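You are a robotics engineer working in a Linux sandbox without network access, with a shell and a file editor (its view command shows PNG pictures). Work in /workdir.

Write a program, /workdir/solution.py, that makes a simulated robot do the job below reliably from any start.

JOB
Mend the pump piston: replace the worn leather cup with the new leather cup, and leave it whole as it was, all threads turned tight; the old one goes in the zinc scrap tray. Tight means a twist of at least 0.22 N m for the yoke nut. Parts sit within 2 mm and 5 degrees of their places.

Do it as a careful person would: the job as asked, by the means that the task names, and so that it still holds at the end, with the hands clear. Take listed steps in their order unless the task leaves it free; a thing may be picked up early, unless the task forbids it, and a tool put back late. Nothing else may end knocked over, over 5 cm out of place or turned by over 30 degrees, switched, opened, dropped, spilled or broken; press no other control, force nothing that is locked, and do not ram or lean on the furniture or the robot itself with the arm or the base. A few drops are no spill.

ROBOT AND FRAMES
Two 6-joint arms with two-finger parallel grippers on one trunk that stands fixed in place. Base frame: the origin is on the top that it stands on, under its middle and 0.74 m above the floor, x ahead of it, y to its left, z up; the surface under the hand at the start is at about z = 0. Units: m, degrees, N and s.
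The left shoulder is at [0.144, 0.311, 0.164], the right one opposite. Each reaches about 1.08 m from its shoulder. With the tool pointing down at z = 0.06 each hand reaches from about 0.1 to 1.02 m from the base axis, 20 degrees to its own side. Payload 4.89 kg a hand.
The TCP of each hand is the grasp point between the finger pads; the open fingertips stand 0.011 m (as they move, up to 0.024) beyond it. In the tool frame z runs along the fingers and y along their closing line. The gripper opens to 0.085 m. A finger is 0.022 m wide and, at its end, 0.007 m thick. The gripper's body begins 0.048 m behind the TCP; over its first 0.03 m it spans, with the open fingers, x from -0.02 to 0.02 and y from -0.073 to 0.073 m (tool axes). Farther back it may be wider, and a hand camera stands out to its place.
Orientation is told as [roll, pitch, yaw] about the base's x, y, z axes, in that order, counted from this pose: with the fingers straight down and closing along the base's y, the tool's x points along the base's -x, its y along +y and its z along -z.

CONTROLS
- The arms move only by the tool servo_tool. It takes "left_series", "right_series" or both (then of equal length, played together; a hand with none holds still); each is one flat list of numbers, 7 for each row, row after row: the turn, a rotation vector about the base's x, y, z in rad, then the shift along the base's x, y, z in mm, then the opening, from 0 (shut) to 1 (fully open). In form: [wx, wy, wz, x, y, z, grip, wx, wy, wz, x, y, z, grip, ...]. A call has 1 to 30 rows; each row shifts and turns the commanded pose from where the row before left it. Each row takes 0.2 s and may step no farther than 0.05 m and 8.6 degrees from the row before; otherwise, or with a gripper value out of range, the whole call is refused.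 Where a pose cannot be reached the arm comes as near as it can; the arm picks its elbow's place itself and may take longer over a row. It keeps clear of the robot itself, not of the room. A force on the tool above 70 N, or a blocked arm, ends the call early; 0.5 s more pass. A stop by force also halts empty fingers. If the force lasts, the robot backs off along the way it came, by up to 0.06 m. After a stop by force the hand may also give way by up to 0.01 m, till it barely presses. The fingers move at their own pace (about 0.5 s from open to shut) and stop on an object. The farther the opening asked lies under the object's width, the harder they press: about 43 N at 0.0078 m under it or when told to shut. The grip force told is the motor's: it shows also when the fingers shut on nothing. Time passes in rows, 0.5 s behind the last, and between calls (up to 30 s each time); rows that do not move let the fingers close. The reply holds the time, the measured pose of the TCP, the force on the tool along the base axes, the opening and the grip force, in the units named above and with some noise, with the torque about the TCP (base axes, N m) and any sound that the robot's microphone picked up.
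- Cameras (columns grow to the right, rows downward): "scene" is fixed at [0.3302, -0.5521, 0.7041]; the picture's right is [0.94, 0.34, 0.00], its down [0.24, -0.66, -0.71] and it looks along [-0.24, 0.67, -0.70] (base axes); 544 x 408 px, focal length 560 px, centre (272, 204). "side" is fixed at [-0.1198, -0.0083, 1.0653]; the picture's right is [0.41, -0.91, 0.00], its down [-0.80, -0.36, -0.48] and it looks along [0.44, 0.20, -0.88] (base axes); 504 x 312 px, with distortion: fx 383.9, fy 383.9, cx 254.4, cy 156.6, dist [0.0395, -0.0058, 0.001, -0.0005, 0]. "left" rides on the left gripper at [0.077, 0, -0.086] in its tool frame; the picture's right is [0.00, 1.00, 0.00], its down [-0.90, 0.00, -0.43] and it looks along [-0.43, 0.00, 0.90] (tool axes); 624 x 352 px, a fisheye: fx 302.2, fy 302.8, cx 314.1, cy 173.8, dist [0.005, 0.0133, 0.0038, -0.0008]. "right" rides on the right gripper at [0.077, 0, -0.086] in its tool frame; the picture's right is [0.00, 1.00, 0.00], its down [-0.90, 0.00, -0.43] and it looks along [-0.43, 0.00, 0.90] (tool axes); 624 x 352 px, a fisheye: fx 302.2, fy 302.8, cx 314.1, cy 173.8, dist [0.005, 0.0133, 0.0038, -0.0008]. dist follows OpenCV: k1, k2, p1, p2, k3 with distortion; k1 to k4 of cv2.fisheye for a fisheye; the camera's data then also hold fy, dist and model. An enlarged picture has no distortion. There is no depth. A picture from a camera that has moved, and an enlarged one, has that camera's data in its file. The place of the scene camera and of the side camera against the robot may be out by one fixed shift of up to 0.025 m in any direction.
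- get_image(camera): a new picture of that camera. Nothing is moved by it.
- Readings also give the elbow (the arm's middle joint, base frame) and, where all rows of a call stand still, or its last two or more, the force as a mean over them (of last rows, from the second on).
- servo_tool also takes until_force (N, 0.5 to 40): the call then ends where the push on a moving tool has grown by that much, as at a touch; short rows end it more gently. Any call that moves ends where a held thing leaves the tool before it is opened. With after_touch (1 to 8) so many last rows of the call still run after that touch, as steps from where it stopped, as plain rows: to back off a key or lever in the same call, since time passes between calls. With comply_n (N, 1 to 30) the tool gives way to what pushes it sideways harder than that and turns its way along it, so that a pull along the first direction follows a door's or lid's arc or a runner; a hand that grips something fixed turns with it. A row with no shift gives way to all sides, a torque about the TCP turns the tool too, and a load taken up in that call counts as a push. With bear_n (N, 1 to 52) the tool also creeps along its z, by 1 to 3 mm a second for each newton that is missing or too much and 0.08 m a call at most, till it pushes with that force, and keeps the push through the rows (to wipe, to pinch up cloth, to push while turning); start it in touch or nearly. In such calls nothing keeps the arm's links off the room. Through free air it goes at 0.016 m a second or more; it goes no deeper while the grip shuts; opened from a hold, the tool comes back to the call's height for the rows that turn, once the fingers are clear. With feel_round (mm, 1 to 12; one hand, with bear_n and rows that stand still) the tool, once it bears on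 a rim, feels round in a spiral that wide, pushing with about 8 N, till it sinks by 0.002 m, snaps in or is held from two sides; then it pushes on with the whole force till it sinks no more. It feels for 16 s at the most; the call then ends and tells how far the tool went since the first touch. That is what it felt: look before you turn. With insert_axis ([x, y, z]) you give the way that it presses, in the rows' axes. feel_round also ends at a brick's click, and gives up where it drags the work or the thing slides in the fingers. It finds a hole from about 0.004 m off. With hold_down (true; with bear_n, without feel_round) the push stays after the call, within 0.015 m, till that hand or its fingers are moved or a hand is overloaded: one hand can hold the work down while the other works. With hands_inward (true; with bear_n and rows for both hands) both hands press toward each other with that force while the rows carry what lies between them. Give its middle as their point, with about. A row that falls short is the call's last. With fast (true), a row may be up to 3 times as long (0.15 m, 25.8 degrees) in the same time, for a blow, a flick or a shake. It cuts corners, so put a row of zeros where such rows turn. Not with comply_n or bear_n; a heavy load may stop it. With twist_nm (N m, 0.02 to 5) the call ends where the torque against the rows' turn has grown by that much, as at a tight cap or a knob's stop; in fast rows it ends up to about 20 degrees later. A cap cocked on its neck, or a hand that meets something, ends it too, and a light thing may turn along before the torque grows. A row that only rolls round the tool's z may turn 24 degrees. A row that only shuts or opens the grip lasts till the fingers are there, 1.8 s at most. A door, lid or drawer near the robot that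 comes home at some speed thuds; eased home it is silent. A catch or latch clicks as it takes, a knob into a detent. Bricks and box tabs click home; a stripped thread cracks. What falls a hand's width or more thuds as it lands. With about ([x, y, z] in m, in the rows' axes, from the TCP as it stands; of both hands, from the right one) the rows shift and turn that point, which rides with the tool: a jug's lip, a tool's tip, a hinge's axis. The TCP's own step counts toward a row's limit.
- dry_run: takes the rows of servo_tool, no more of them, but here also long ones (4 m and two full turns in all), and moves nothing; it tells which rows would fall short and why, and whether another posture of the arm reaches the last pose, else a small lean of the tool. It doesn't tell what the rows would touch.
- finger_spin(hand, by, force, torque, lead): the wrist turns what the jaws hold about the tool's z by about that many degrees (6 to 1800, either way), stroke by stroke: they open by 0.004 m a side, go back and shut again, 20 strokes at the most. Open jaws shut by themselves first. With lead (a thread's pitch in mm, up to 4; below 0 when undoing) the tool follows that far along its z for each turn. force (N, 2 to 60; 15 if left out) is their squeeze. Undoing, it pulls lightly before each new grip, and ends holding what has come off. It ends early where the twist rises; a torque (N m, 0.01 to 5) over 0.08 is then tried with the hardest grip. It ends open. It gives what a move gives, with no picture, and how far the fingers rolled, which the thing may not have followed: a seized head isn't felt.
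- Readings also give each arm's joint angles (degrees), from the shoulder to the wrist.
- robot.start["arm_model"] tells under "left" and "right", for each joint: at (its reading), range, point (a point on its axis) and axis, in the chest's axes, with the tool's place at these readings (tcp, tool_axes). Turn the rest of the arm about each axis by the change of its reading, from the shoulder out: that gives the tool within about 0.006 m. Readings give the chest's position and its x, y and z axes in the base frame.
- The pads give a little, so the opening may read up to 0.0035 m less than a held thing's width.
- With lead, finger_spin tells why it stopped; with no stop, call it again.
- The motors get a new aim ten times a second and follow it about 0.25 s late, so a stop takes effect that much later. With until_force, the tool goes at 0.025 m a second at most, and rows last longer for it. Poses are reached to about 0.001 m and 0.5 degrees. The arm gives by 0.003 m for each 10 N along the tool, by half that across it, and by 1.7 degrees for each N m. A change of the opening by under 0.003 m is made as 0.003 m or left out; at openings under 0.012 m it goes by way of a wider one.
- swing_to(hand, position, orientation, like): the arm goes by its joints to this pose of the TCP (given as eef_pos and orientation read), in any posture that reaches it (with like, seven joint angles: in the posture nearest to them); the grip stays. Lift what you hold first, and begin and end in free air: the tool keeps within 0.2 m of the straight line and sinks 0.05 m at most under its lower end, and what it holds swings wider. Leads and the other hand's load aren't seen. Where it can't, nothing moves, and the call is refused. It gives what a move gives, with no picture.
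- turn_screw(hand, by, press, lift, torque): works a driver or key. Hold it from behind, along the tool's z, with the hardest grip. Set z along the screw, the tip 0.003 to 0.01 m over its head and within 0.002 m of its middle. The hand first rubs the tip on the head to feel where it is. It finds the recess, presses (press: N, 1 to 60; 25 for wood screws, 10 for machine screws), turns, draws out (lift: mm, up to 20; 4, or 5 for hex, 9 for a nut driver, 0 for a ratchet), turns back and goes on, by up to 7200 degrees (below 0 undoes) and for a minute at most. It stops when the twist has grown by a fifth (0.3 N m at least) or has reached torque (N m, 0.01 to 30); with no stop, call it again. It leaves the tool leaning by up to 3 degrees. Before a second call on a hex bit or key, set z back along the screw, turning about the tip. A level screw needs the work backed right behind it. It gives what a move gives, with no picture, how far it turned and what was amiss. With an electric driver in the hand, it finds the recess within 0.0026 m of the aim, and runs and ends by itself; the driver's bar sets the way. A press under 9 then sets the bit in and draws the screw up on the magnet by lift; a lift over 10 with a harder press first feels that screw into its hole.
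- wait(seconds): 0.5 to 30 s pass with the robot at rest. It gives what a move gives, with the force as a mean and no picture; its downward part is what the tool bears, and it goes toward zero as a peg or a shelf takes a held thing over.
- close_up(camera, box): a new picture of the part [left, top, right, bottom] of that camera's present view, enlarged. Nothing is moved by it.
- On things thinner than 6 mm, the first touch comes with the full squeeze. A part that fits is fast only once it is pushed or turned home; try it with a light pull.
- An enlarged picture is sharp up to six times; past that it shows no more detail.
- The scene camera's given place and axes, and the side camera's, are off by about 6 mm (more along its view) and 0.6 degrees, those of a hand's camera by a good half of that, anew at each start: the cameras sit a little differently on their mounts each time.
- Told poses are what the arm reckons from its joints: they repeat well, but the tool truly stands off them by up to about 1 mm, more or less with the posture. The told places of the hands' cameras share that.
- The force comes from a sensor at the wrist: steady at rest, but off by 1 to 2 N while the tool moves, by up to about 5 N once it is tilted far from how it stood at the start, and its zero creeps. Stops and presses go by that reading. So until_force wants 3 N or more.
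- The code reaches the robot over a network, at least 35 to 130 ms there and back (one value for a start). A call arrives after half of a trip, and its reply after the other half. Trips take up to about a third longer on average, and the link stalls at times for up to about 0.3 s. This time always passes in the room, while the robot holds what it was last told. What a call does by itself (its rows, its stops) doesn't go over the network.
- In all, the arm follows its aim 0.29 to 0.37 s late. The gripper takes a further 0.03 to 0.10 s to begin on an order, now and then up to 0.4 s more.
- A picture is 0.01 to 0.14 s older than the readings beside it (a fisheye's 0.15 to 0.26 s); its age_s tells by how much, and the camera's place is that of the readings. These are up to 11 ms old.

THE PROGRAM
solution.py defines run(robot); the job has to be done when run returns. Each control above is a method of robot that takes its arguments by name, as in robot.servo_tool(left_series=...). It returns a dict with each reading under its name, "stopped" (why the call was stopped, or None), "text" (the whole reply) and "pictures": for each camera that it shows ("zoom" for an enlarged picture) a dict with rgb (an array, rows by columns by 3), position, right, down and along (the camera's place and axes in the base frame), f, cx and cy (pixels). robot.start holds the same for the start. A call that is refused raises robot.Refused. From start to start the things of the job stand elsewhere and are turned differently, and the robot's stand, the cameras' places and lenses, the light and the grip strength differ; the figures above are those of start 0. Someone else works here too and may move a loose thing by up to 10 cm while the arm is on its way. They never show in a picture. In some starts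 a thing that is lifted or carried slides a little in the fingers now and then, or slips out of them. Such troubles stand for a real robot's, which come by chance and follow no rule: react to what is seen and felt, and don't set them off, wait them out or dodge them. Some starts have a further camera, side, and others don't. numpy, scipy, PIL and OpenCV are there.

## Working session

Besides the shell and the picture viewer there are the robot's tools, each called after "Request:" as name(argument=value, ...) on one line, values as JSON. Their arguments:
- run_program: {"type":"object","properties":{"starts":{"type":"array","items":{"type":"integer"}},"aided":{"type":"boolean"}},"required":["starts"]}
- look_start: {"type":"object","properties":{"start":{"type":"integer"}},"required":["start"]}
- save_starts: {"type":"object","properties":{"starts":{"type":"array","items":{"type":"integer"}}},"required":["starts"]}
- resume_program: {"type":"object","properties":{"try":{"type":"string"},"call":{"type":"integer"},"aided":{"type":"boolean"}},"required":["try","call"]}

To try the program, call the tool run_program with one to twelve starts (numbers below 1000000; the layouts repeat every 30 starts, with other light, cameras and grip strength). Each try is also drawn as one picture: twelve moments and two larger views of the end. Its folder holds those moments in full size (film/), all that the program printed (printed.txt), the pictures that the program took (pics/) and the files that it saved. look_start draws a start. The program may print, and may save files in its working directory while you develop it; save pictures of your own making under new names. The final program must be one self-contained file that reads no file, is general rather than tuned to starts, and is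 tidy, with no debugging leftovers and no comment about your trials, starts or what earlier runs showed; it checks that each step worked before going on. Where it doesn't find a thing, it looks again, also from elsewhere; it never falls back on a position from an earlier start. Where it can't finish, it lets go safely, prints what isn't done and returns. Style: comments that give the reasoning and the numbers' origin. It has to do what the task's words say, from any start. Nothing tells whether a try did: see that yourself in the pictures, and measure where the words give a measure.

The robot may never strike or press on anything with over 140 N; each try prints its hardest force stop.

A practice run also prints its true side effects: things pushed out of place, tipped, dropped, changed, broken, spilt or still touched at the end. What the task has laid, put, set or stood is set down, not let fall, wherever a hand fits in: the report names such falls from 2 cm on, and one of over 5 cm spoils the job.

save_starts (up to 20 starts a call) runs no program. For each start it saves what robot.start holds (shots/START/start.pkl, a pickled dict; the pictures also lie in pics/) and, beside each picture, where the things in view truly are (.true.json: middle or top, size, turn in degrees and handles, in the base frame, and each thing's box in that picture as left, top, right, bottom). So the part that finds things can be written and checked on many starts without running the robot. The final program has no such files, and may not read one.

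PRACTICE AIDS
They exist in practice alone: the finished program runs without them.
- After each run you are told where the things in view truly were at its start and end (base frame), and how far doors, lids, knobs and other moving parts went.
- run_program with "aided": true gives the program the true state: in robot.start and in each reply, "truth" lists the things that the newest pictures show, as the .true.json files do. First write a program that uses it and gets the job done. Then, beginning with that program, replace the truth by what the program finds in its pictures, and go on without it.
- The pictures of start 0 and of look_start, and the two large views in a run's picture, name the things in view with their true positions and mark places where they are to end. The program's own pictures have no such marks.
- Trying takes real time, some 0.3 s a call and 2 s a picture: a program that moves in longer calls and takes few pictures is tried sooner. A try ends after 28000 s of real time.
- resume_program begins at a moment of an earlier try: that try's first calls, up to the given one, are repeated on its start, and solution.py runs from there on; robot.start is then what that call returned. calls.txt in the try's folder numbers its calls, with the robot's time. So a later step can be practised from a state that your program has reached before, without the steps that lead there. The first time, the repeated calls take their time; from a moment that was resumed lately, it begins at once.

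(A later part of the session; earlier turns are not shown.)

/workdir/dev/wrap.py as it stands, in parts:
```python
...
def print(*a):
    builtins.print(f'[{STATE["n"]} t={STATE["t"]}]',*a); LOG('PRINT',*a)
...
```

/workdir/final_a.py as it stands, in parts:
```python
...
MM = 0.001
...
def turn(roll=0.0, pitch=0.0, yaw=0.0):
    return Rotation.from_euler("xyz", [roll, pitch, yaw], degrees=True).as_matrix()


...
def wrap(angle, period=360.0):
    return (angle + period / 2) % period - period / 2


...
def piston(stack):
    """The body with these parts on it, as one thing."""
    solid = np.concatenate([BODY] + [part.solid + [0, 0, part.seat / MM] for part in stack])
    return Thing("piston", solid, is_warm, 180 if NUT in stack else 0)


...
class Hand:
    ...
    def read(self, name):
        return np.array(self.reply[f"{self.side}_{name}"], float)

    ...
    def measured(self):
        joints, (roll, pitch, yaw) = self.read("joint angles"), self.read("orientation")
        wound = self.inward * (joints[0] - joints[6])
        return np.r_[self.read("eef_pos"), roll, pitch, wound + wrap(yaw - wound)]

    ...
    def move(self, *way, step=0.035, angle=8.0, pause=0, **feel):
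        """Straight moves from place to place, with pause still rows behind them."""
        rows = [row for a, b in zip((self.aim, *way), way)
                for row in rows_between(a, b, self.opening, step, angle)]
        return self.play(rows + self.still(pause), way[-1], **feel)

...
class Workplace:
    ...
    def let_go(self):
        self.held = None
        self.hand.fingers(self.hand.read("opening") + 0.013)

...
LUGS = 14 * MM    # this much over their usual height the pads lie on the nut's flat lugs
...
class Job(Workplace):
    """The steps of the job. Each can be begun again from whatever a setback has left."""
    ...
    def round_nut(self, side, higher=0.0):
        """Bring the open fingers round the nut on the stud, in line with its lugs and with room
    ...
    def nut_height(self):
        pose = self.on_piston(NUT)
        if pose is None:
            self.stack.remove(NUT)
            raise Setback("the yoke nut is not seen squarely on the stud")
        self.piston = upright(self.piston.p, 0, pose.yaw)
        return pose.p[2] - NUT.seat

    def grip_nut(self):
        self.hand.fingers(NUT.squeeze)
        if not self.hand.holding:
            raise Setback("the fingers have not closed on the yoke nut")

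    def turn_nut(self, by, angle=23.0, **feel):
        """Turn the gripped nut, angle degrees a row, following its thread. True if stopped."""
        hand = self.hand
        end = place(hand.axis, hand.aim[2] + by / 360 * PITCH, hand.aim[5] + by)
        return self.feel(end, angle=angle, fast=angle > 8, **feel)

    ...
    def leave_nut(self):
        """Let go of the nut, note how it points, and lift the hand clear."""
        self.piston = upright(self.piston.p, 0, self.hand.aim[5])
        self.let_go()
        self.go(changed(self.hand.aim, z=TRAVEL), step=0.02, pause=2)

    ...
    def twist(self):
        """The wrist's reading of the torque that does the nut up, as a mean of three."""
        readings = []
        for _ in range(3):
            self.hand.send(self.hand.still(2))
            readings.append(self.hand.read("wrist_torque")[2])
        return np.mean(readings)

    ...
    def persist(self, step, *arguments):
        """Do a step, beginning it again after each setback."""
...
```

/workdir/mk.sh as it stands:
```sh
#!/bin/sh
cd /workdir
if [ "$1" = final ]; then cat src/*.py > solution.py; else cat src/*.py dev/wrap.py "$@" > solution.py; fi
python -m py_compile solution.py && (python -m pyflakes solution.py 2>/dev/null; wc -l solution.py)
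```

View /workdir/pics/ends_054.png

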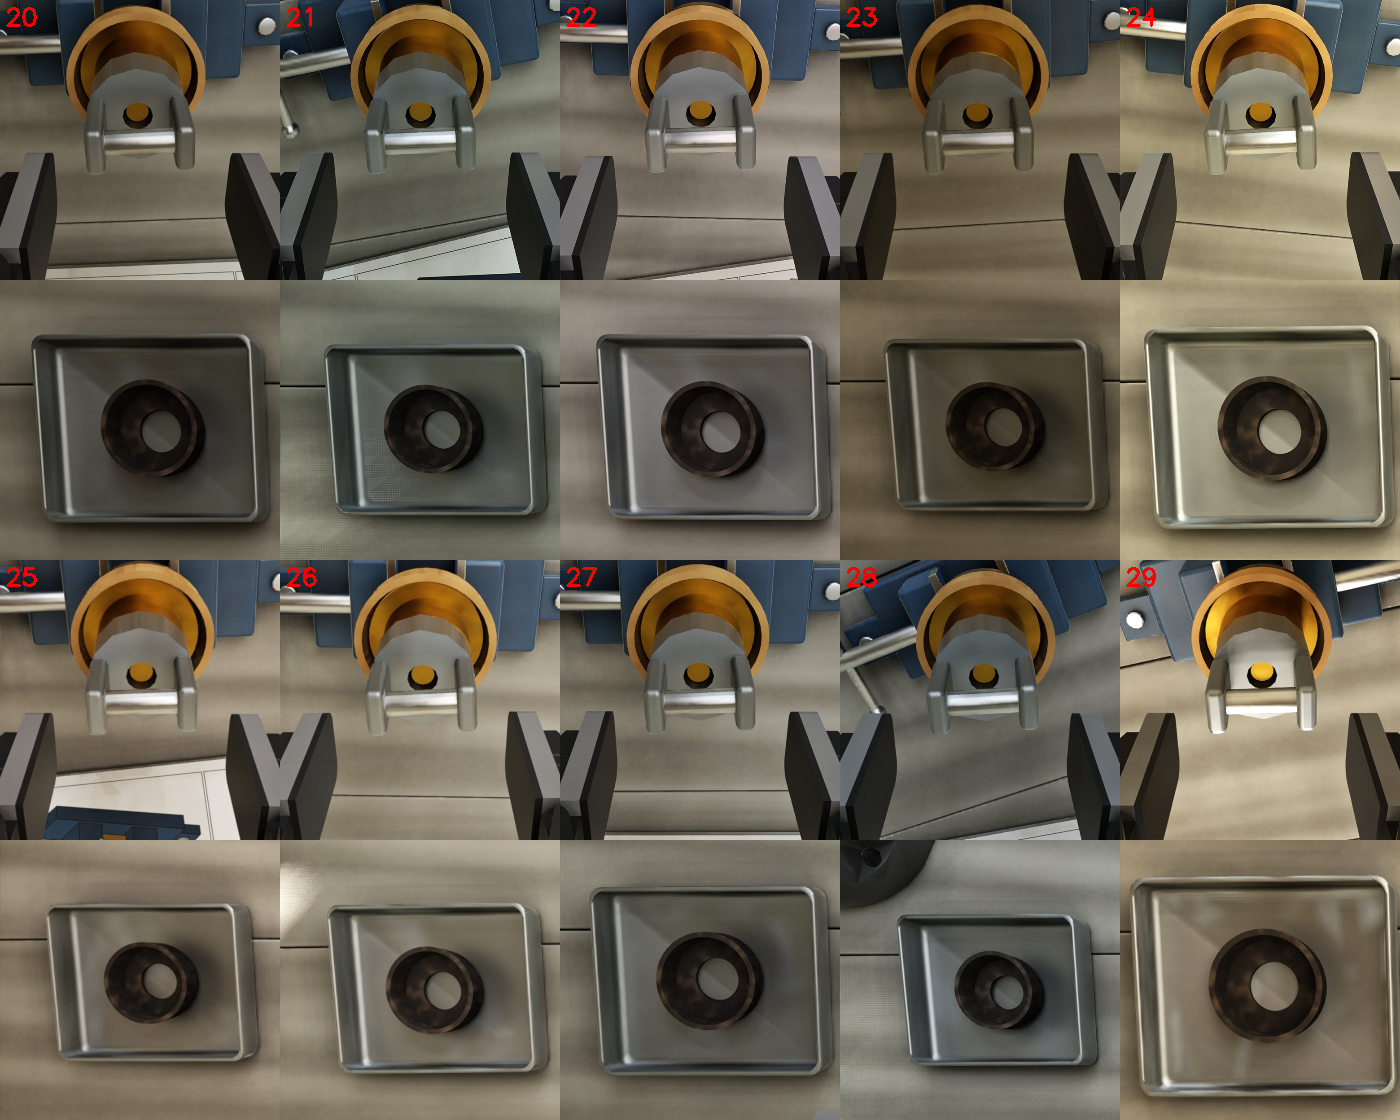

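Request:
run_program(starts=[3002,3005,3008,3009,3012,3013,3017,3018,3020,3025,3026,3028])

```text
start 3002: the program ran to its end; ended at 534 s after 326 calls; force stops 0; side effects: none; picture: runs/055_start3002/film.png
truly, at the start (base frame, m): new leather cup middle [0.289, 0.011, 0.009], turned 71.0 degrees; spreader ring middle [0.2, 0.1, 0.076], turned -90.0 degrees; yoke nut middle [0.2, 0.1, 0.11], turned -90.0 degrees; worn leather cup middle [0.2, 0.1, 0.067], turned -90.0 degrees; scrap top [0.2, -0.15, 0.004], turned -90.0 degrees; tool box lid middle [0.519, 0.55, 0.167], turned to -0.0 degrees (shut 0.0, open 105.0); tool box middle [0.52, 0.55, 0.062], turned -92.0 degrees; leaflet middle [0.511, 0.079, 0.133], turned -96.0 degrees; oil can middle [0.42, -0.26, 0.093], turned -75.0 degrees; pipe wrench middle [0.33, 0.57, 0.015], turned -84.0 degrees; wooden mallet middle [0.59, -0.35, 0.03], turned -86.0 degrees
truly, at the end (base frame, m): new leather cup middle [0.199, 0.1, 0.067], turned 71.0 degrees; spreader ring middle [0.2, 0.1, 0.076], turned 108.0 degrees; yoke nut middle [0.2, 0.1, 0.11], turned 94.0 degrees; worn leather cup middle [0.199, -0.151, 0.013], turned -91.0 degrees; scrap top [0.2, -0.15, 0.004], turned -90.0 degrees; leaflet middle [0.511, 0.079, 0.133], turned -96.0 degrees; zinc scrap tray middle [0.2, -0.15, 0.011], turned -90.0 degrees
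truly, parts that move: tool box lid turns from 0 (shut) to 105 (open) degrees: -0 at the start, -0 to -0 on the way, -0 at the end
Done: new cup fitted, ring and nut back on and tight, worn cup in the tray.

start 3005: the program ran to its end; ended at 528 s after 314 calls; force stops 0; side effects: none; picture: runs/055_start3005/film.png
truly, at the start (base frame, m): new leather cup middle [0.174, 0.101, 0.009], turned -115.0 degrees; spreader ring middle [0.3, 0.1, 0.076], turned -90.0 degrees; yoke nut middle [0.3, 0.1, 0.11], turned -90.0 degrees; worn leather cup middle [0.3, 0.1, 0.067], turned -90.0 degrees; scrap top [0.3, -0.15, 0.004], turned -90.0 degrees; tool box lid middle [0.619, 0.55, 0.167], turned to -0.0 degrees (shut 0.0, open 105.0); pipe wrench middle [0.43, 0.57, 0.015], turned -84.0 degrees; tool box middle [0.62, 0.55, 0.062], turned -92.0 degrees; leaflet middle [0.55, 0.119, 0.133], turned -90.0 degrees; oil can middle [0.52, -0.26, 0.093], turned -75.0 degrees; zinc scrap tray middle [0.3, -0.15, 0.011], turned -90.0 degrees
truly, at the end (base frame, m): new leather cup middle [0.3, 0.1, 0.067], turned -123.0 degrees; spreader ring middle [0.3, 0.1, 0.076], turned -120.0 degrees; yoke nut middle [0.3, 0.1, 0.11], turned 81.0 degrees; worn leather cup middle [0.3, -0.151, 0.013], turned -89.0 degrees; scrap top [0.3, -0.15, 0.004], turned -90.0 degrees; leaflet middle [0.55, 0.119, 0.133], turned -90.0 degrees; zinc scrap tray middle [0.3, -0.15, 0.011], turned -90.0 degrees
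truly, parts that move: tool box lid turns from 0 (shut) to 105 (open) degrees: -0 at the start, -0 to -0 on the way, -0 at the end
Done: new cup fitted, ring and nut back on and tight, worn cup in the tray.

start 3008: the program ran to its end; ended at 574 s after 317 calls; force stops 0; side effects: none; picture: runs/055_start3008/film.png
truly, at the start (base frame, m): new leather cup middle [0.243, 0.08, 0.009], turned 77.0 degrees; spreader ring middle [0.2, -0.05, 0.076], turned -90.0 degrees; yoke nut middle [0.2, -0.05, 0.11], turned -90.0 degrees; worn leather cup middle [0.2, -0.05, 0.067], turned -90.0 degrees; scrap top [0.2, -0.3, 0.004], turned -90.0 degrees; oil can middle [0.42, -0.41, 0.093], turned -75.0 degrees; leaflet middle [0.414, -0.051, 0.133], turned -90.0 degrees; wooden mallet middle [0.59, -0.5, 0.03], turned -86.0 degrees; wood varnish tin middle [0.36, -0.62, 0.059], turned -90.0 degrees; tool box lid middle [0.519, 0.4, 0.167], turned to -0.0 degrees (shut 0.0, open 105.0)
truly, at the end (base frame, m): new leather cup middle [0.201, -0.05, 0.067], turned 78.0 degrees; spreader ring middle [0.2, -0.05, 0.076], turned -82.0 degrees; yoke nut middle [0.2, -0.05, 0.11], turned -85.0 degrees; worn leather cup middle [0.2, -0.3, 0.013], turned -141.0 degrees; scrap top [0.2, -0.3, 0.004], turned -90.0 degrees; leaflet middle [0.414, -0.051, 0.133], turned -90.0 degrees
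truly, parts that move: tool box lid turns from 0 (shut) to 105 (open) degrees: -0 at the start, -0 to -0 on the way, -0 at the end
Done: new cup fitted, ring and nut back on and tight, worn cup in the tray.

start 3009: the program ran to its end; ended at 516 s after 323 calls; force stops 0; side effects: none; picture: runs/055_start3009/film.png
truly, at the start (base frame, m): new leather cup middle [0.098, 0.107, 0.009], turned -24.0 degrees; spreader ring middle [0.3, 0.05, 0.076], turned -90.0 degrees; yoke nut middle [0.3, 0.05, 0.11], turned -90.0 degrees; worn leather cup middle [0.3, 0.05, 0.067], turned -90.0 degrees; scrap top [0.3, -0.2, 0.004], turned -90.0 degrees; leaflet middle [0.555, 0.038, 0.133], turned -83.0 degrees; oil can middle [0.52, -0.31, 0.093], turned -75.0 degrees; tool box lid middle [0.619, 0.5, 0.167], turned to -0.0 degrees (shut 0.0, open 105.0); zinc scrap tray middle [0.3, -0.2, 0.011], turned -90.0 degrees
truly, at the end (base frame, m): new leather cup middle [0.301, 0.05, 0.067], turned -94.0 degrees; spreader ring middle [0.301, 0.05, 0.076], turned -91.0 degrees; yoke nut middle [0.3, 0.05, 0.11], turned 94.0 degrees; worn leather cup middle [0.308, -0.201, 0.013], turned -88.0 degrees; scrap top [0.3, -0.2, 0.004], turned -90.0 degrees; leaflet middle [0.555, 0.038, 0.133], turned -83.0 degrees
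truly, parts that move: tool box lid turns from 0 (shut) to 105 (open) degrees: -0 at the start, -0 to -0 on the way, -0 at the end
Done: new cup fitted, ring and nut back on and tight, worn cup in the tray.

start 3012: the program ran to its end; ended at 562 s after 314 calls; force stops 0; side effects: none; picture: runs/055_start3012/film.png
truly, at the start (base frame, m): new leather cup middle [0.068, 0.13, 0.009], turned 60.0 degrees; spreader ring middle [0.2, 0.0, 0.076], turned -90.0 degrees; yoke nut middle [0.2, 0.0, 0.11], turned -90.0 degrees; worn leather cup middle [0.2, 0.0, 0.067], turned -90.0 degrees; scrap top [0.2, -0.25, 0.004], turned -90.0 degrees; oil can middle [0.42, -0.36, 0.093], turned -75.0 degrees; tool box lid middle [0.519, 0.45, 0.167], turned to -0.0 degrees (shut 0.0, open 105.0); leaflet middle [0.419, -0.019, 0.133], turned -97.0 degrees; wooden mallet middle [0.59, -0.45, 0.03], turned -86.0 degrees; wood varnish tin middle [0.36, -0.57, 0.059], turned -90.0 degrees; tool box middle [0.52, 0.45, 0.062], turned -92.0 degrees
truly, at the end (base frame, m): new leather cup middle [0.2, 0.001, 0.067], turned 60.0 degrees; spreader ring middle [0.2, 0.0, 0.076], turned -91.0 degrees; yoke nut middle [0.2, 0.0, 0.11], turned -85.0 degrees; worn leather cup middle [0.201, -0.25, 0.013], turned -150.0 degrees; scrap top [0.2, -0.25, 0.004], turned -90.0 degrees; leaflet middle [0.419, -0.019, 0.133], turned -97.0 degrees
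truly, parts that move: tool box lid turns from 0 (shut) to 105 (open) degrees: -0 at the start, -0 to -0 on the way, -0 at the end
Done: new cup fitted, ring and nut back on and tight, worn cup in the tray.

start 3013: the program ran to its end; ended at 557 s after 320 calls; force stops 0; side effects: none; picture: runs/055_start3013/film.png
truly, at the start (base frame, m): new leather cup middle [0.321, 0.194, 0.009], turned -160.0 degrees; spreader ring middle [0.3, 0.05, 0.076], turned -90.0 degrees; yoke nut middle [0.3, 0.05, 0.11], turned -90.0 degrees; worn leather cup middle [0.3, 0.05, 0.067], turned -90.0 degrees; scrap top [0.3, -0.2, 0.004], turned -90.0 degrees; leaflet middle [0.534, 0.045, 0.133], turned -90.0 degrees; tool box lid middle [0.619, 0.5, 0.167], turned to -0.0 degrees (shut 0.0, open 105.0); oil can middle [0.52, -0.31, 0.093], turned -75.0 degrees; tool box middle [0.62, 0.5, 0.062], turned -92.0 degrees; zinc scrap tray middle [0.3, -0.2, 0.011], turned -90.0 degrees
truly, at the end (base frame, m): new leather cup middle [0.3, 0.049, 0.067], turned -160.0 degrees; spreader ring middle [0.3, 0.05, 0.076], turned -176.0 degrees; yoke nut middle [0.3, 0.05, 0.11], turned 100.0 degrees; worn leather cup middle [0.3, -0.201, 0.013], turned -88.0 degrees; scrap top [0.3, -0.2, 0.004], turned -90.0 degrees; leaflet middle [0.534, 0.045, 0.133], turned -90.0 degrees
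truly, parts that move: tool box lid turns from 0 (shut) to 105 (open) degrees: -0 at the start, -0 to -0 on the way, -0 at the end
Done: new cup fitted, ring and nut back on and tight, worn cup in the tray.

start 3017: the program ran to its end; ended at 542 s after 314 calls; force stops 0; side effects: none; picture: runs/055_start3017/film.png
truly, at the start (base frame, m): new leather cup middle [0.276, 0.159, 0.009], turned -96.0 degrees; spreader ring middle [0.2, 0.0, 0.076], turned -90.0 degrees; yoke nut middle [0.2, 0.0, 0.11], turned -90.0 degrees; worn leather cup middle [0.2, 0.0, 0.067], turned -90.0 degrees; scrap top [0.2, -0.25, 0.004], turned -90.0 degrees; tool box lid middle [0.519, 0.45, 0.167], turned to -0.0 degrees (shut 0.0, open 105.0); oil can middle [0.42, -0.36, 0.093], turned -75.0 degrees; leaflet middle [0.517, -0.029, 0.133], turned -91.0 degrees; tool box middle [0.52, 0.45, 0.062], turned -92.0 degrees; wooden mallet middle [0.59, -0.45, 0.03], turned -86.0 degrees
truly, at the end (base frame, m): new leather cup middle [0.201, 0.0, 0.067], turned -96.0 degrees; spreader ring middle [0.201, 0.0, 0.076], turned -120.0 degrees; yoke nut middle [0.2, 0.0, 0.11], turned -84.0 degrees; worn leather cup middle [0.199, -0.249, 0.013], turned -89.0 degrees; scrap top [0.2, -0.25, 0.004], turned -90.0 degrees; leaflet middle [0.517, -0.029, 0.133], turned -91.0 degrees
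truly, parts that move: tool box lid turns from 0 (shut) to 105 (open) degrees: -0 at the start, -0 to -0 on the way, -0 at the end
Done: new cup fitted, ring and nut back on and tight, worn cup in the tray.

start 3018: the program ran to its end; ended at 580 s after 346 calls; force stops 0; side effects: none; picture: runs/055_start3018/film.png
truly, at the start (base frame, m): new leather cup middle [0.093, 0.05, 0.009], turned 86.0 degrees; spreader ring middle [0.2, -0.05, 0.076], turned -90.0 degrees; yoke nut middle [0.2, -0.05, 0.11], turned -90.0 degrees; worn leather cup middle [0.2, -0.05, 0.067], turned -90.0 degrees; scrap top [0.2, -0.3, 0.004], turned -90.0 degrees; leaflet middle [0.452, -0.054, 0.133], turned -106.0 degrees; oil can middle [0.42, -0.41, 0.093], turned -75.0 degrees; wood varnish tin middle [0.36, -0.62, 0.059], turned -90.0 degrees; wooden mallet middle [0.59, -0.5, 0.03], turned -86.0 degrees
truly, at the end (base frame, m): new leather cup middle [0.201, -0.05, 0.067], turned 88.0 degrees; spreader ring middle [0.2, -0.05, 0.076], turned -57.0 degrees; yoke nut middle [0.2, -0.05, 0.11], turned -85.0 degrees; worn leather cup middle [0.201, -0.299, 0.013], turned -89.0 degrees; scrap top [0.2, -0.3, 0.004], turned -90.0 degrees; leaflet middle [0.452, -0.054, 0.133], turned -106.0 degrees
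truly, parts that move: tool box lid turns from 0 (shut) to 105 (open) degrees: -0 at the start, -0 to -0 on the way, -0 at the end
Setback: the spreader ring has left the fingers.
Setback: the spreader ring has left the fingers.
Done: new cup fitted, ring and nut back on and tight, worn cup in the tray.

start 3020: the program ran to its end; ended at 548 s after 323 calls; force stops 0; side effects: none; picture: runs/055_start3020/film.png
truly, at the start (base frame, m): new leather cup middle [0.281, 0.015, 0.009], turned 50.0 degrees; spreader ring middle [0.2, 0.05, 0.076], turned -90.0 degrees; yoke nut middle [0.2, 0.05, 0.11], turned -90.0 degrees; worn leather cup middle [0.2, 0.05, 0.067], turned -90.0 degrees; scrap top [0.2, -0.2, 0.004], turned -90.0 degrees; tool box lid middle [0.519, 0.5, 0.167], turned to -0.0 degrees (shut 0.0, open 105.0); oil can middle [0.42, -0.31, 0.093], turned -75.0 degrees; leaflet middle [0.472, 0.05, 0.133], turned -89.0 degrees; tool box middle [0.52, 0.5, 0.062], turned -92.0 degrees; wooden mallet middle [0.59, -0.4, 0.03], turned -86.0 degrees; pipe wrench middle [0.33, 0.52, 0.015], turned -84.0 degrees; wood varnish tin middle [0.36, -0.52, 0.059], turned -90.0 degrees
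truly, at the end (base frame, m): new leather cup middle [0.2, 0.05, 0.067], turned 50.0 degrees; spreader ring middle [0.2, 0.051, 0.076], turned 111.0 degrees; yoke nut middle [0.2, 0.05, 0.11], turned 75.0 degrees; worn leather cup middle [0.2, -0.198, 0.013], turned -89.0 degrees; scrap top [0.2, -0.2, 0.004], turned -90.0 degrees; leaflet middle [0.472, 0.05, 0.133], turned -89.0 degrees
truly, parts that move: tool box lid turns from 0 (shut) to 105 (open) degrees: -0 at the start, -0 to -0 on the way, -0 at the end
Done: new cup fitted, ring and nut back on and tight, worn cup in the tray.

start 3025: the program ran to its end; ended at 690 s after 378 calls; force stops 0; side effects: none; picture: runs/055_start3025/film.png
truly, at the start (base frame, m): new leather cup middle [0.156, -0.059, 0.009], turned 13.0 degrees; spreader ring middle [0.3, -0.05, 0.076], turned -90.0 degrees; yoke nut middle [0.3, -0.05, 0.11], turned -90.0 degrees; worn leather cup middle [0.3, -0.05, 0.067], turned -90.0 degrees; scrap top [0.3, -0.3, 0.004], turned -90.0 degrees; leaflet middle [0.517, -0.076, 0.133], turned -85.0 degrees; oil can middle [0.52, -0.409, 0.093], turned -75.0 degrees; wood varnish tin middle [0.46, -0.62, 0.059], turned -90.0 degrees; zinc scrap tray middle [0.3, -0.3, 0.011], turned -90.0 degrees
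truly, at the end (base frame, m): new leather cup middle [0.301, -0.05, 0.067], turned -28.0 degrees; spreader ring middle [0.3, -0.049, 0.076], turned -91.0 degrees; yoke nut middle [0.3, -0.05, 0.11], turned -92.0 degrees; worn leather cup middle [0.3, -0.3, 0.013], turned -80.0 degrees; scrap top [0.3, -0.3, 0.004], turned -90.0 degrees; leaflet middle [0.517, -0.076, 0.133], turned -85.0 degrees; zinc scrap tray middle [0.3, -0.3, 0.011], turned -90.0 degrees
truly, parts that move: tool box lid turns from 0 (shut) to 105 (open) degrees: -0 at the start, -0 to -0 on the way, -0 at the end
Setback: the spreader ring does not lie as it was last seen.
Setback: the yoke nut does not lie as it was last seen.
Setback: the yoke nut does not lie as it was last seen.
Done: new cup fitted, ring and nut back on and tight, worn cup in the tray.

start 3026: the program ran to its end; ended at 539 s after 325 calls; force stops 0; side effects: none; picture: runs/055_start3026/film.png
truly, at the start (base frame, m): new leather cup middle [0.369, -0.023, 0.009], turned -45.0 degrees; spreader ring middle [0.25, 0.0, 0.076], turned -90.0 degrees; yoke nut middle [0.25, 0.0, 0.11], turned -90.0 degrees; worn leather cup middle [0.25, 0.0, 0.067], turned -90.0 degrees; scrap top [0.25, -0.25, 0.004], turned -90.0 degrees; oil can middle [0.47, -0.36, 0.093], turned -75.0 degrees; leaflet middle [0.553, -0.001, 0.133], turned -91.0 degrees; wooden mallet middle [0.64, -0.45, 0.03], turned -86.0 degrees; wood varnish tin middle [0.41, -0.57, 0.059], turned -90.0 degrees; tool box lid middle [0.569, 0.45, 0.167], turned to -0.0 degrees (shut 0.0, open 105.0)
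truly, at the end (base frame, m): new leather cup middle [0.25, 0.0, 0.067], turned -45.0 degrees; spreader ring middle [0.251, 0.0, 0.076], turned -110.0 degrees; yoke nut middle [0.25, 0.0, 0.11], turned 94.0 degrees; worn leather cup middle [0.252, -0.251, 0.013], turned -89.0 degrees; scrap top [0.25, -0.25, 0.004], turned -90.0 degrees; leaflet middle [0.553, -0.001, 0.133], turned -91.0 degrees
truly, parts that move: tool box lid turns from 0 (shut) to 105 (open) degrees: -0 at the start, -0 to -0 on the way, -0 at the end
Done: new cup fitted, ring and nut back on and tight, worn cup in the tray.

start 3028: the program ran to its end; ended at 560 s after 314 calls; force stops 0; side effects: none; picture: runs/055_start3028/film.png
truly, at the start (base frame, m): new leather cup middle [0.15, 0.109, 0.009], turned -30.0 degrees; spreader ring middle [0.2, -0.05, 0.076], turned -90.0 degrees; yoke nut middle [0.2, -0.05, 0.11], turned -90.0 degrees; worn leather cup middle [0.2, -0.05, 0.067], turned -90.0 degrees; scrap top [0.2, -0.3, 0.004], turned -90.0 degrees; leaflet middle [0.471, -0.051, 0.133], turned -99.0 degrees; oil can middle [0.42, -0.41, 0.093], turned -75.0 degrees; wood varnish tin middle [0.36, -0.62, 0.059], turned -90.0 degrees; tool box lid middle [0.519, 0.4, 0.167], turned to -0.0 degrees (shut 0.0, open 105.0); wooden mallet middle [0.59, -0.5, 0.03], turned -86.0 degrees
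truly, at the end (base frame, m): new leather cup middle [0.201, -0.05, 0.067], turned -29.0 degrees; spreader ring middle [0.2, -0.05, 0.076], turned -89.0 degrees; yoke nut middle [0.2, -0.05, 0.11], turned -84.0 degrees; worn leather cup middle [0.199, -0.297, 0.013], turned -92.0 degrees; scrap top [0.2, -0.3, 0.004], turned -90.0 degrees; leaflet middle [0.471, -0.051, 0.133], turned -99.0 degrees
truly, parts that move: tool box lid turns from 0 (shut) to 105 (open) degrees: -0 at the start, -0 to -0 on the way, -0 at the end
Done: new cup fitted, ring and nut back on and tight, worn cup in the tray.
```

```bash
cd /workdir; cat dev/x1.py | head -40; for r in 045_start5 045_start37 046_start5 046_start37; do echo == $r; cut -c1-420 runs/$r/printed.txt | head -9; done
```

```text
def _run(robot):
    j=Job(robot); h=j.hand
    h.mount=ORIGIN; j.calibrate()
    # arm accuracy
    h.move(place(h.axis,0.19,60))
    for k in range(5): h.send([[0,0,0,0,0,-3,1]])
    for d in ((.5,0),(.5,0),(-.5,0),(-.5,0),(0,.3),(0,-.3)): h.send([[0,0,0,*d,-1,1]])
    for k in range(2): h.send([[0,0,0,0,0,3,1]])
    h.aim=h.measured
    NEW.squeeze=0.054
    Hand.holding=property(lambda s:True)
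    j.pick_up(NEW,j.piston.p)
    for off,sq in (((0,0),.054),((.7,0),.054),((0,.7),.054),((0,0),.052),((0,0),.050)):
        LOG('#### TRIAL',off,sq)
        j.travel(place(h.axis,0.149,0)); j.grasp=j.in_hand()
        home=j.carrying(upright(h.axis,NEW.seat,0),0); home[:2]+=np.array(off)*MM; LOG('home',home)
        h.move(changed(home,dz=0.048),step=0.01); h.move(changed(home,dz=0.034),step=0.005); h.move(changed(home,dz=0.030))
        h.move(changed(home,dz=-0.0015),until_force=6,step=0.003)
        try: j.in_hand()
        except Setback: pass
        h.fingers(0.07); j.held=None; h.move(place(h.axis,0.11,0),pause=2); p=j.on_piston(NEW)
        h.move(place(p.p,p.p[2]+NEW.grip,0),until_force=6); NEW.squeeze=sq; j.close_on(NEW,p); j.bias=np.zeros(3); j.bias=j.grasp.p-j.in_hand().p
        h.move(place(h.axis,0.135,0),until_force=10)
== 045_start5
[83 t=136.1] loosen 179.8 g-5 Fz1 9,6 n2.0:3,1 3,1 -0,3 n5.3:7,3 4,2 7,6 n8.2:4,3 4,4 3,2 n11.3:1,2 2,1 2,1 n14.4:3,3 26.1
[140 t=205.4] tight 26.1:3 -5.8:6 -6.8:5 -7.8:6 -8.7:4 -9.7:2 -10.9:4 -11.9:6 -12.8:11 -13.7:10 -14.8:17 -15.6:13 -16.8:22
[183 t=260.7] tight 163.5:3 163.0:21 162.0:35 160.9:29 160.0:38 159.0:34 158.2:42 157.6:53 156.7:65
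[216 t=302.2] loosen 159.4 g-1 Fz2 48,43 n159.5:68,52 61,68 59,43 n162.1:96,33 36,28 33,25 n165.5:21,22 17,9 179.1
[273 t=374.8] tight 178.9:0 168.2:3 167.3:10 166.4:9 165.6:23 164.5:27 163.5:27 162.5:33 161.9:42 160.7:42 159.8:35 159.1:57 158.2:62
[306 t=415.0] loosen 160.7 g-3 Fz2 43,31 n161.2:65,46 26,24 25,33 n164.8:33,13 45,24 52,38 n167.5:22,21 19,9 1.1
[363 t=487.7] tight 180.9:1 169.9:7 169.0:5 167.9:3 167.2:19 166.1:22 165.4:27 164.4:33 163.4:33 162.5:37 161.6:46 160.6:48 159.6:47
[396 t=528.9] loosen 161.5 g5 Fz2 39,26 n162.0:57,42 34,20 36,23 n165.0:32,26 21,8 31,19 n169.0:18,22 20,19 1.8
cpu 56 robot 528.9
== 045_start37
[83 t=132.1] loosen 180.0 g-2 Fz2 10,-1 n1.9:7,2 -2,-3 10,7 n4.6:-1,2 -1,4 4,-4 n7.4:5,-0 3,1 -7,-2 n10.7:1,-1 2,2 4,-0 n13.9:-1,-2 25.7
[140 t=195.6] tight 25.9:0 -9.0:4 -10.3:4 -11.2:4 -12.1:1 -13.0:7 -14.1:6 -15.0:11 -15.8:17 -16.9:31 -18.1:25 -18.7:35 -19.7:33
[175 t=237.0] tight 161.4:1 160.8:22 160.0:46 159.2:43 158.1:45 157.2:49 156.1:54
[208 t=274.0] loosen 159.0 g-0 Fz1 47,35 n159.7:63,59 74,68 40,43 n161.8:48,32 35,28 31,18 n165.9:28,28 23,15 178.9
[265 t=338.9] tight 179.1:2 172.3:6 171.4:6 170.5:4 169.4:5 168.4:7 167.5:5 166.4:8 165.5:10 164.4:21 163.7:17 162.6:31 161.6:24
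[296 t=371.6] tight 162.6:2 161.8:19 160.9:42 160.0:44 159.2:51 158.4:49
[329 t=409.2] loosen 160.1 g-1 Fz3 41,36 n160.8:65,46 37,24 33,21 n164.2:31,34 22,16 25,15 n167.6:17,6 19,11 0.0
[382 t=470.7] tight 180.6:0 169.4:0 168.4:6 167.6:15 166.7:8 166.0:18 164.6:13 164.0:18 163.0:38 162.1:39 161.3:48 160.5:49
[415 t=507.7] loosen 162.4 g-0 Fz1 42,43 n163.9:38,27 27,17 20,17 n166.6:13,9 17,4 14,7 n170.1:9,4 11,2 2.2
== 046_start5
[41 t=88.9] mode B
[71 t=120.3] 1 -1 1 -2 -2(n0.1) 0 -1 -4 -4(n-0.4) -3 -8 -7 -9(n-0.6) -7 -5 -10 -11(n1.5) -10 -10 -9 -8(n6.0) Fz 0.5 h 19.7
[133 t=178.4] -1 2 -1 -1 -3(n6.2) -1 0 -1 -1(n6.5) -1 -1 0 -2(n6.6) -2 -1 -1 -1(n6.5) -1 0 -2 -1(n6.4) -1 0 -2 0(n6.3) 2 3 2 8(n5.6) 8 9 11 11(n1.0) 11 13 15 15(n-2.5) 11 11 11 13(n-7.0) 23 19 20 22(n-11.1) 28 22 30 57(n-14.0) 63 60 Fz -0.1 h -28.5
[140 t=187.7] regrip -13.9 [0.9 2.6 0. ]
[146 t=193.3] -1 15 26 38 40(n-16.3) 49 Fz 0.5 h -17.8
[154 t=203.6] regrip -17.4 [-1.4 -3.6  1.3]
[157 t=206.5] -1 53 73 26 Fz 0.7 h -19.9
[164 t=216.0] regrip -19.1 [-0.1  0.2  0.4]
[166 t=218.0] -1 53 75 Fz 0.8 h -19.8
== 046_start37
[41 t=88.8] mode A
[83 t=127.5] -1 0 0 2 2(n0.4) -1 0 2 2(n0.1) 5 1 6 5(n0.0) 9 0 15 8(n-1.4) 10 12 20 15(n-5.7) 17 14 22 27(n-9.7) 35 40 31 33(n-13.4) 61 60 Fz 0.9 h -29.0
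[90 t=145.4] regrip -13.6 [0.  3.1 0.5]
[93 t=147.9] -1 41 46 68 Fz 0.2 h -15.4
[101 t=157.8] regrip -14.5 [ 0.1 -0.3  2.2]
[121 t=173.3] -1 6 4 5 6(n-17.9) 5 10 12 12(n-22.0) 11 14 14 10(n-26.3) 13 15 18 30(n-29.6) Fz 3.0 h -29.9
[128 t=187.3] regrip -29.6 [-1.2 -0.8  1.9]
[131 t=189.9] -1 36 45 77 Fz 1.1 h -31.3
[139 t=199.2] regrip -30.2 [-2.  -2.8  2.8]
```

```bash
cd /workdir && cat > /tmp/m3.py <<'E'
import cv2,glob,numpy as np,sys
from scipy import ndimage
def edge(img):
    g=np.abs(ndimage.gaussian_filter1d(ndimage.gaussian_filter1d(img,2,1),1.5,0,1))
    k=np.clip(g.argmax(0),4,len(g)-5); idx=k[None]+np.arange(-4,5)[:,None]; w=np.take_along_axis(g,idx,0)**2
    return ((idx*w).sum(0)/w.sum(0)).mean()
for run in sys.argv[1:]:
    fs=[f for f in sorted(glob.glob(f'/workdir/runs/{run}/side_*.png')) if 'eng' not in f]
    ims=[cv2.imread(f).astype(np.float32) for f in fs]
    ref=ims[2].mean(2)
    sub=ndimage.uniform_filter(ref[370:460,270:360],(15,45)); y,x=np.unravel_index(sub.argmin(),sub.shape); y+=370; x+=270
    V=np.array([[edge(im[y-180:y-125,x-80:x+80,0]),edge(im[y-310:y-270,x-150:x-125,2]),edge(im[y-215:y-165,x+165:x+175].mean(2))] for im in ims])
    V=(V-V[2])/6.7/0.88*1000
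    print(run,' '.join(f"{f.split('side_')[1][4:-4]}:{v[0]:.0f}" for f,v in zip(fs,V)))
E
python /tmp/m3.py 051_start5 051_start35 051_start65 051_start95
```

```text
051_start5 init_0.1:-390 init_29.9:-146 init_60.1:0 noring_8.0:-306 noring_29.8:-203 noring_60.1:-66 noring2_8.9:-311 ring_6.2:-256 ring_60.6:-28 ring_29.9:-209 ring_-6.9:-282
051_start35 init_0.3:-342 init_30.1:-158 init_60.0:0 noring_8.1:-310 noring_29.7:-260 noring_59.3:-76 noring2_6.9:-339 ring_1.2:-331 ring_60.0:-78 ring_30.1:-246 ring_-4.0:-348
051_start65 init_0.2:-216 init_30.0:-142 init_59.9:0 noring_8.3:-327 noring_29.2:-224 noring_60.4:-61 noring2_8.9:-301 ring_-7.1:-338 ring_60.2:-5 ring_30.2:-191 ring_-3.5:-290
051_start95 init_0.3:-373 init_29.5:-133 init_60.2:0 noring_9.2:-276 noring_29.8:-221 noring_60.4:-100 noring2_15.1:-296 ring_-3.0:-332 ring_60.5:-59 ring_29.7:-188 ring_-1.2:-325
```

```bash
cd /workdir && cat > dev/x4.py <<'E'
def _run(robot):
    j=Job(robot); j.persist(j.get_ready); h=j.hand
    rng=np.random.default_rng(int(robot.start['pictures']['right']['rgb'].sum()))
    j.round_nut(1,LUGS); z=j.twist(); j.grip_nut()
    T=lambda: float(h.read('wrist_torque')[2])-z
    Y=lambda: round(float(wrap(h.measured[5],180)))
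    def tight(d=1.5,n=30):
        ts=[0]
        for i in range(n):
            j.turn_nut(-d); ts.append(T())
            if min(ts[-2:])>0.42: break
        return ' '.join(f'{t*100:.0f}' for t in ts[1:][-9:])+f' [{Y()}]'
    def wig(v,n=2):
        a=h.aim.copy(); v=np.array(v,float); v[:3]=turn(yaw=a[5])@v[:3]*MM
        h.move(*[a+s*v for s in (1,1,-1,-1)*n],a,step=0.01); h.aim=a
    def relax(): j.turn_nut(3)
    def regrip(): j.let_go(); j.turn_nut(2); j.grip_nut()
    def rest(): j.let_go(); j.turn_nut(2); robot.wait(seconds=30); j.grip_nut()
    D={'regrip':regrip,'rest':rest,
       'x':lambda:(relax(),wig([2,0,0,0,0,0])),'y':lambda:(relax(),wig([0,2,0,0,0,0])),
       'z':lambda:(relax(),wig([0,0,5,0,0,0])),'roll':lambda:(relax(),wig([0,0,0,2,0,0])),
       'yT':lambda:(wig([0,2,0,0,0,0]),relax()),'zT':lambda:(wig([0,0,5,0,0,0]),relax()),
       'b6':lambda:j.turn_nut(8,angle=4),'b12':lambda:j.turn_nut(14,angle=4)}
    print('first',tight()); last=Y(); out=[]
    for name in list(rng.permutation(list(D)))*2:
        D[name](); s=tight()
        out.append(f'{name}:{s}' if abs(Y()-last)>2 else f'{name}[{Y()}]'); last=Y()
    print(' | '.join(out))
    j.leave_nut(); j.nut_height(); print('nut',round(wrap(j.piston.yaw,180),1))
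E
./mk.sh dev/x4.py
```

```text
1704 solution.py
```

Request:
run_program(starts=[9,39,69,99,15,45], aided=true)

```text
start 9: the program ran to its end; ended at 305 s after 178 calls; force stops 0; side effects: none; picture: runs/056_start9/film.png
truly, at the start (base frame, m): new leather cup middle [0.098, 0.107, 0.009], turned -24.0 degrees; spreader ring middle [0.3, 0.05, 0.076], turned -90.0 degrees; yoke nut middle [0.3, 0.05, 0.11], turned -90.0 degrees; worn leather cup middle [0.3, 0.05, 0.067], turned -90.0 degrees; scrap top [0.3, -0.2, 0.004], turned -90.0 degrees; tool box lid middle [0.619, 0.5, 0.167], turned to -0.0 degrees (shut 0.0, open 105.0); oil can middle [0.52, -0.31, 0.093], turned -75.0 degrees; leaflet middle [0.555, 0.038, 0.133], turned -83.0 degrees; tool box middle [0.62, 0.5, 0.062], turned -92.0 degrees; pipe wrench middle [0.43, 0.52, 0.015], turned -84.0 degrees; zinc scrap tray middle [0.3, -0.2, 0.011], turned -90.0 degrees
truly, at the end (base frame, m): new leather cup middle [0.098, 0.107, 0.009], turned -24.0 degrees; spreader ring middle [0.3, 0.05, 0.076], turned -90.0 degrees; yoke nut middle [0.3, 0.05, 0.11], turned -114.0 degrees; worn leather cup middle [0.3, 0.05, 0.066], turned -90.0 degrees; scrap top [0.3, -0.2, 0.004], turned -90.0 degrees; leaflet middle [0.555, 0.038, 0.133], turned -83.0 degrees; zinc scrap tray middle [0.3, -0.2, 0.011], turned -90.0 degrees
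truly, parts that move: tool box lid turns from 0 (shut) to 105 (open) degrees: -0 at the start, -0 to -0 on the way, -0 at the end
[68 t=125.5] first 9 12 11 10 16 20 18 44 54 [-17]
[175 t=302.4] rest[-18] | z[-18] | b6[-16] | b12[-18] | y[-19] | x[-20] | zT[-21] | regrip[-22] | roll[-22] | yT[-22] | rest[-23] | z[-23] | b6[-22] | b12[-22] | y[-23] | x[-23] | zT[-25] | regrip[-26] | roll[-26] | yT[-26]
[178 t=304.9] nut -23.9
cpu 45 robot 304.9

start 39: the program ran to its end; ended at 325 s after 181 calls; force stops 0; side effects: none; picture: runs/056_start39/film.png
truly, at the start (base frame, m): new leather cup middle [0.098, 0.107, 0.009], turned -24.0 degrees; spreader ring middle [0.3, 0.05, 0.076], turned -90.0 degrees; yoke nut middle [0.3, 0.05, 0.11], turned -90.0 degrees; worn leather cup middle [0.3, 0.05, 0.067], turned -90.0 degrees; scrap top [0.3, -0.2, 0.004], turned -90.0 degrees; tool box lid middle [0.619, 0.5, 0.167], turned to -0.0 degrees (shut 0.0, open 105.0); oil can middle [0.52, -0.31, 0.093], turned -75.0 degrees; tool box middle [0.62, 0.5, 0.062], turned -92.0 degrees; leaflet middle [0.555, 0.038, 0.133], turned -83.0 degrees; pipe wrench middle [0.43, 0.52, 0.015], turned -84.0 degrees; zinc scrap tray middle [0.3, -0.2, 0.011], turned -90.0 degrees; wood varnish tin middle [0.46, -0.52, 0.059], turned -90.0 degrees
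truly, at the end (base frame, m): new leather cup middle [0.098, 0.107, 0.009], turned -24.0 degrees; spreader ring middle [0.3, 0.05, 0.076], turned -90.0 degrees; yoke nut middle [0.3, 0.05, 0.11], turned -128.0 degrees; worn leather cup middle [0.3, 0.05, 0.066], turned -90.0 degrees; scrap top [0.3, -0.2, 0.004], turned -90.0 degrees; leaflet middle [0.555, 0.038, 0.133], turned -83.0 degrees; zinc scrap tray middle [0.3, -0.2, 0.011], turned -90.0 degrees
truly, parts that move: tool box lid turns from 0 (shut) to 105 (open) degrees: -0 at the start, -0 to -0 on the way, -0 at the end
[72 t=134.4] first 11 12 10 14 9 9 25 79 47 [-33]
[178 t=322.2] y[-33] | b6[-33] | b12[-32] | z[-32] | zT[-34] | rest[-34] | roll[-35] | x[-35] | regrip[-36] | yT[-35] | y[-36] | b6[-34] | b12[-35] | z[-34] | zT[-36] | rest[-37] | roll[-37] | x[-37] | regrip[-39] | yT[-40]
[181 t=324.9] nut -38.2
cpu 44 robot 324.9

start 69: the program ran to its end; ended at 317 s after 172 calls; force stops 0; side effects: none; picture: runs/056_start69/film.png
truly, at the start (base frame, m): new leather cup middle [0.098, 0.107, 0.009], turned -24.0 degrees; spreader ring middle [0.3, 0.05, 0.076], turned -90.0 degrees; yoke nut middle [0.3, 0.05, 0.11], turned -90.0 degrees; worn leather cup middle [0.3, 0.05, 0.067], turned -90.0 degrees; scrap top [0.3, -0.2, 0.004], turned -90.0 degrees; leaflet middle [0.555, 0.038, 0.133], turned -83.0 degrees; oil can middle [0.52, -0.31, 0.093], turned -75.0 degrees; tool box lid middle [0.619, 0.5, 0.167], turned to -0.0 degrees (shut 0.0, open 105.0); zinc scrap tray middle [0.3, -0.2, 0.011], turned -90.0 degrees
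truly, at the end (base frame, m): new leather cup middle [0.098, 0.107, 0.009], turned -24.0 degrees; spreader ring middle [0.3, 0.05, 0.076], turned -90.0 degrees; yoke nut middle [0.3, 0.05, 0.11], turned -114.0 degrees; worn leather cup middle [0.3, 0.05, 0.066], turned -90.0 degrees; scrap top [0.3, -0.2, 0.004], turned -90.0 degrees; leaflet middle [0.555, 0.038, 0.133], turned -83.0 degrees; zinc scrap tray middle [0.3, -0.2, 0.011], turned -90.0 degrees
truly, parts that move: tool box lid turns from 0 (shut) to 105 (open) degrees: -0 at the start, -0 to -0 on the way, -0 at the end
[64 t=124.5] first 7 13 16 15 19 17 39 59 67 [-19]
[169 t=313.6] regrip[-20] | z[-20] | yT[-21] | x[-21] | roll[-21] | b12[-20] | rest[-20] | y[-20] | b6:28 59 80 [-17] | zT[-18] | regrip:24 34 46 77 [-23] | z[-22] | yT[-24] | x[-24] | roll[-24] | b12[-23] | rest[-24] | y[-24] | b6[-24] | zT[-25]
[172 t=316.4] nut -23.7
cpu 43 robot 316.4

start 99: the program ran to its end; ended at 311 s after 176 calls; force stops 0; side effects: none; picture: runs/056_start99/film.png
truly, at the start (base frame, m): new leather cup middle [0.098, 0.107, 0.009], turned -24.0 degrees; spreader ring middle [0.3, 0.05, 0.076], turned -90.0 degrees; yoke nut middle [0.3, 0.05, 0.11], turned -90.0 degrees; worn leather cup middle [0.3, 0.05, 0.067], turned -90.0 degrees; scrap top [0.3, -0.2, 0.004], turned -90.0 degrees; oil can middle [0.52, -0.31, 0.093], turned -75.0 degrees; tool box lid middle [0.619, 0.5, 0.167], turned to -0.0 degrees (shut 0.0, open 105.0); leaflet middle [0.555, 0.038, 0.133], turned -83.0 degrees; zinc scrap tray middle [0.3, -0.2, 0.011], turned -90.0 degrees; wood varnish tin middle [0.46, -0.52, 0.059], turned -90.0 degrees; tool box middle [0.62, 0.5, 0.062], turned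 -92.0 degrees; pipe wrench middle [0.43, 0.52, 0.015], turned -84.0 degrees
truly, at the end (base frame, m): new leather cup middle [0.098, 0.107, 0.009], turned -24.0 degrees; spreader ring middle [0.3, 0.05, 0.076], turned -90.0 degrees; yoke nut middle [0.3, 0.05, 0.11], turned -120.0 degrees; worn leather cup middle [0.3, 0.05, 0.066], turned -90.0 degrees; scrap top [0.3, -0.2, 0.004], turned -90.0 degrees; leaflet middle [0.555, 0.038, 0.133], turned -83.0 degrees; zinc scrap tray middle [0.3, -0.2, 0.011], turned -90.0 degrees
truly, parts that move: tool box lid turns from 0 (shut) to 105 (open) degrees: -0 at the start, -0 to -0 on the way, -0 at the end
[64 t=123.3] first 14 16 14 20 22 22 41 60 71 [-19]
[173 t=308.4] roll[-20] | regrip:31 44 57 [-23] | yT[-24] | z[-24] | zT[-26] | b12[-27] | x[-27] | rest[-28] | b6[-28] | y[-27] | roll[-27] | regrip[-28] | yT[-28] | z[-28] | zT:1 41 68 94 [-31] | b12[-31] | x[-31] | rest[-32] | b6[-31] | y[-31]
[176 t=311.0] nut -29.8
cpu 44 robot 311.0

start 15: the program ran to its end; ended at 304 s after 181 calls; force stops 0; side effects: none; picture: runs/056_start15/film.png
truly, at the start (base frame, m): new leather cup middle [0.215, -0.103, 0.009], turned 21.0 degrees; spreader ring middle [0.3, -0.05, 0.076], turned -90.0 degrees; yoke nut middle [0.3, -0.05, 0.11], turned -90.0 degrees; worn leather cup middle [0.3, -0.05, 0.067], turned -90.0 degrees; scrap top [0.3, -0.3, 0.004], turned -90.0 degrees; leaflet middle [0.575, -0.033, 0.133], turned -92.0 degrees; oil can middle [0.52, -0.41, 0.093], turned -75.0 degrees; wood varnish tin middle [0.46, -0.62, 0.059], turned -90.0 degrees; tool box lid middle [0.619, 0.4, 0.167], turned to -0.0 degrees (shut 0.0, open 105.0); wooden mallet middle [0.69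, -0.5, 0.03], turned -86.0 degrees
truly, at the end (base frame, m): new leather cup middle [0.215, -0.103, 0.009], turned 21.0 degrees; spreader ring middle [0.3, -0.05, 0.076], turned -90.0 degrees; yoke nut middle [0.3, -0.05, 0.11], turned -128.0 degrees; worn leather cup middle [0.3, -0.05, 0.066], turned -90.0 degrees; scrap top [0.3, -0.3, 0.004], turned -90.0 degrees; leaflet middle [0.575, -0.033, 0.133], turned -92.0 degrees; zinc scrap tray middle [0.3, -0.3, 0.011], turned -90.0 degrees
truly, parts that move: tool box lid turns from 0 (shut) to 105 (open) degrees: -0 at the start, -0 to -0 on the way, -0 at the end
[71 t=123.3] first 9 12 16 15 26 78 19 85 115 [-31]
[178 t=301.2] zT[-33] | x[-33] | y[-34] | b12[-32] | z[-32] | b6[-32] | yT[-33] | regrip[-34] | rest[-35] | roll[-35] | zT:-14 34 69 93 [-38] | x[-38] | y[-38] | b12[-38] | z[-37] | b6[-37] | yT[-38] | regrip[-39] | rest[-41] | roll[-40]
[181 t=303.7] nut -38.1
cpu 44 robot 303.7

start 45: the program ran to its end; ended at 342 s after 179 calls; force stops 0; side effects: none; picture: runs/056_start45/film.png
truly, at the start (base frame, m): new leather cup middle [0.215, -0.103, 0.009], turned 21.0 degrees; spreader ring middle [0.3, -0.05, 0.076], turned -90.0 degrees; yoke nut middle [0.3, -0.05, 0.11], turned -90.0 degrees; worn leather cup middle [0.3, -0.05, 0.067], turned -90.0 degrees; scrap top [0.3, -0.3, 0.004], turned -90.0 degrees; leaflet middle [0.575, -0.033, 0.133], turned -92.0 degrees; wood varnish tin middle [0.46, -0.62, 0.059], turned -90.0 degrees; oil can middle [0.52, -0.409, 0.093], turned -75.0 degrees; wooden mallet middle [0.69, -0.5, 0.03], turned -86.0 degrees
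truly, at the end (base frame, m): new leather cup middle [0.215, -0.103, 0.009], turned 21.0 degrees; spreader ring middle [0.3, -0.05, 0.076], turned -90.0 degrees; yoke nut middle [0.3, -0.05, 0.11], turned -116.0 degrees; worn leather cup middle [0.3, -0.05, 0.066], turned -90.0 degrees; scrap top [0.3, -0.3, 0.004], turned -90.0 degrees; leaflet middle [0.575, -0.033, 0.133], turned -92.0 degrees; zinc scrap tray middle [0.3, -0.3, 0.011], turned -90.0 degrees
[67 t=145.2] first 1 11 19 13 22 30 34 46 79 [-17]
[176 t=338.2] rest[-19] | b12[-20] | regrip[-21] | b6[-23] | y[-23] | zT[-25] | roll[-26] | x[-27] | z[-26] | yT[-26] | rest[-27] | b12[-27] | regrip[-28] | b6[-26] | y[-26] | zT[-27] | roll[-28] | x[-28] | z[-27] | yT[-29]
[179 t=341.4] nut -26.0
cpu 62 robot 341.4
```

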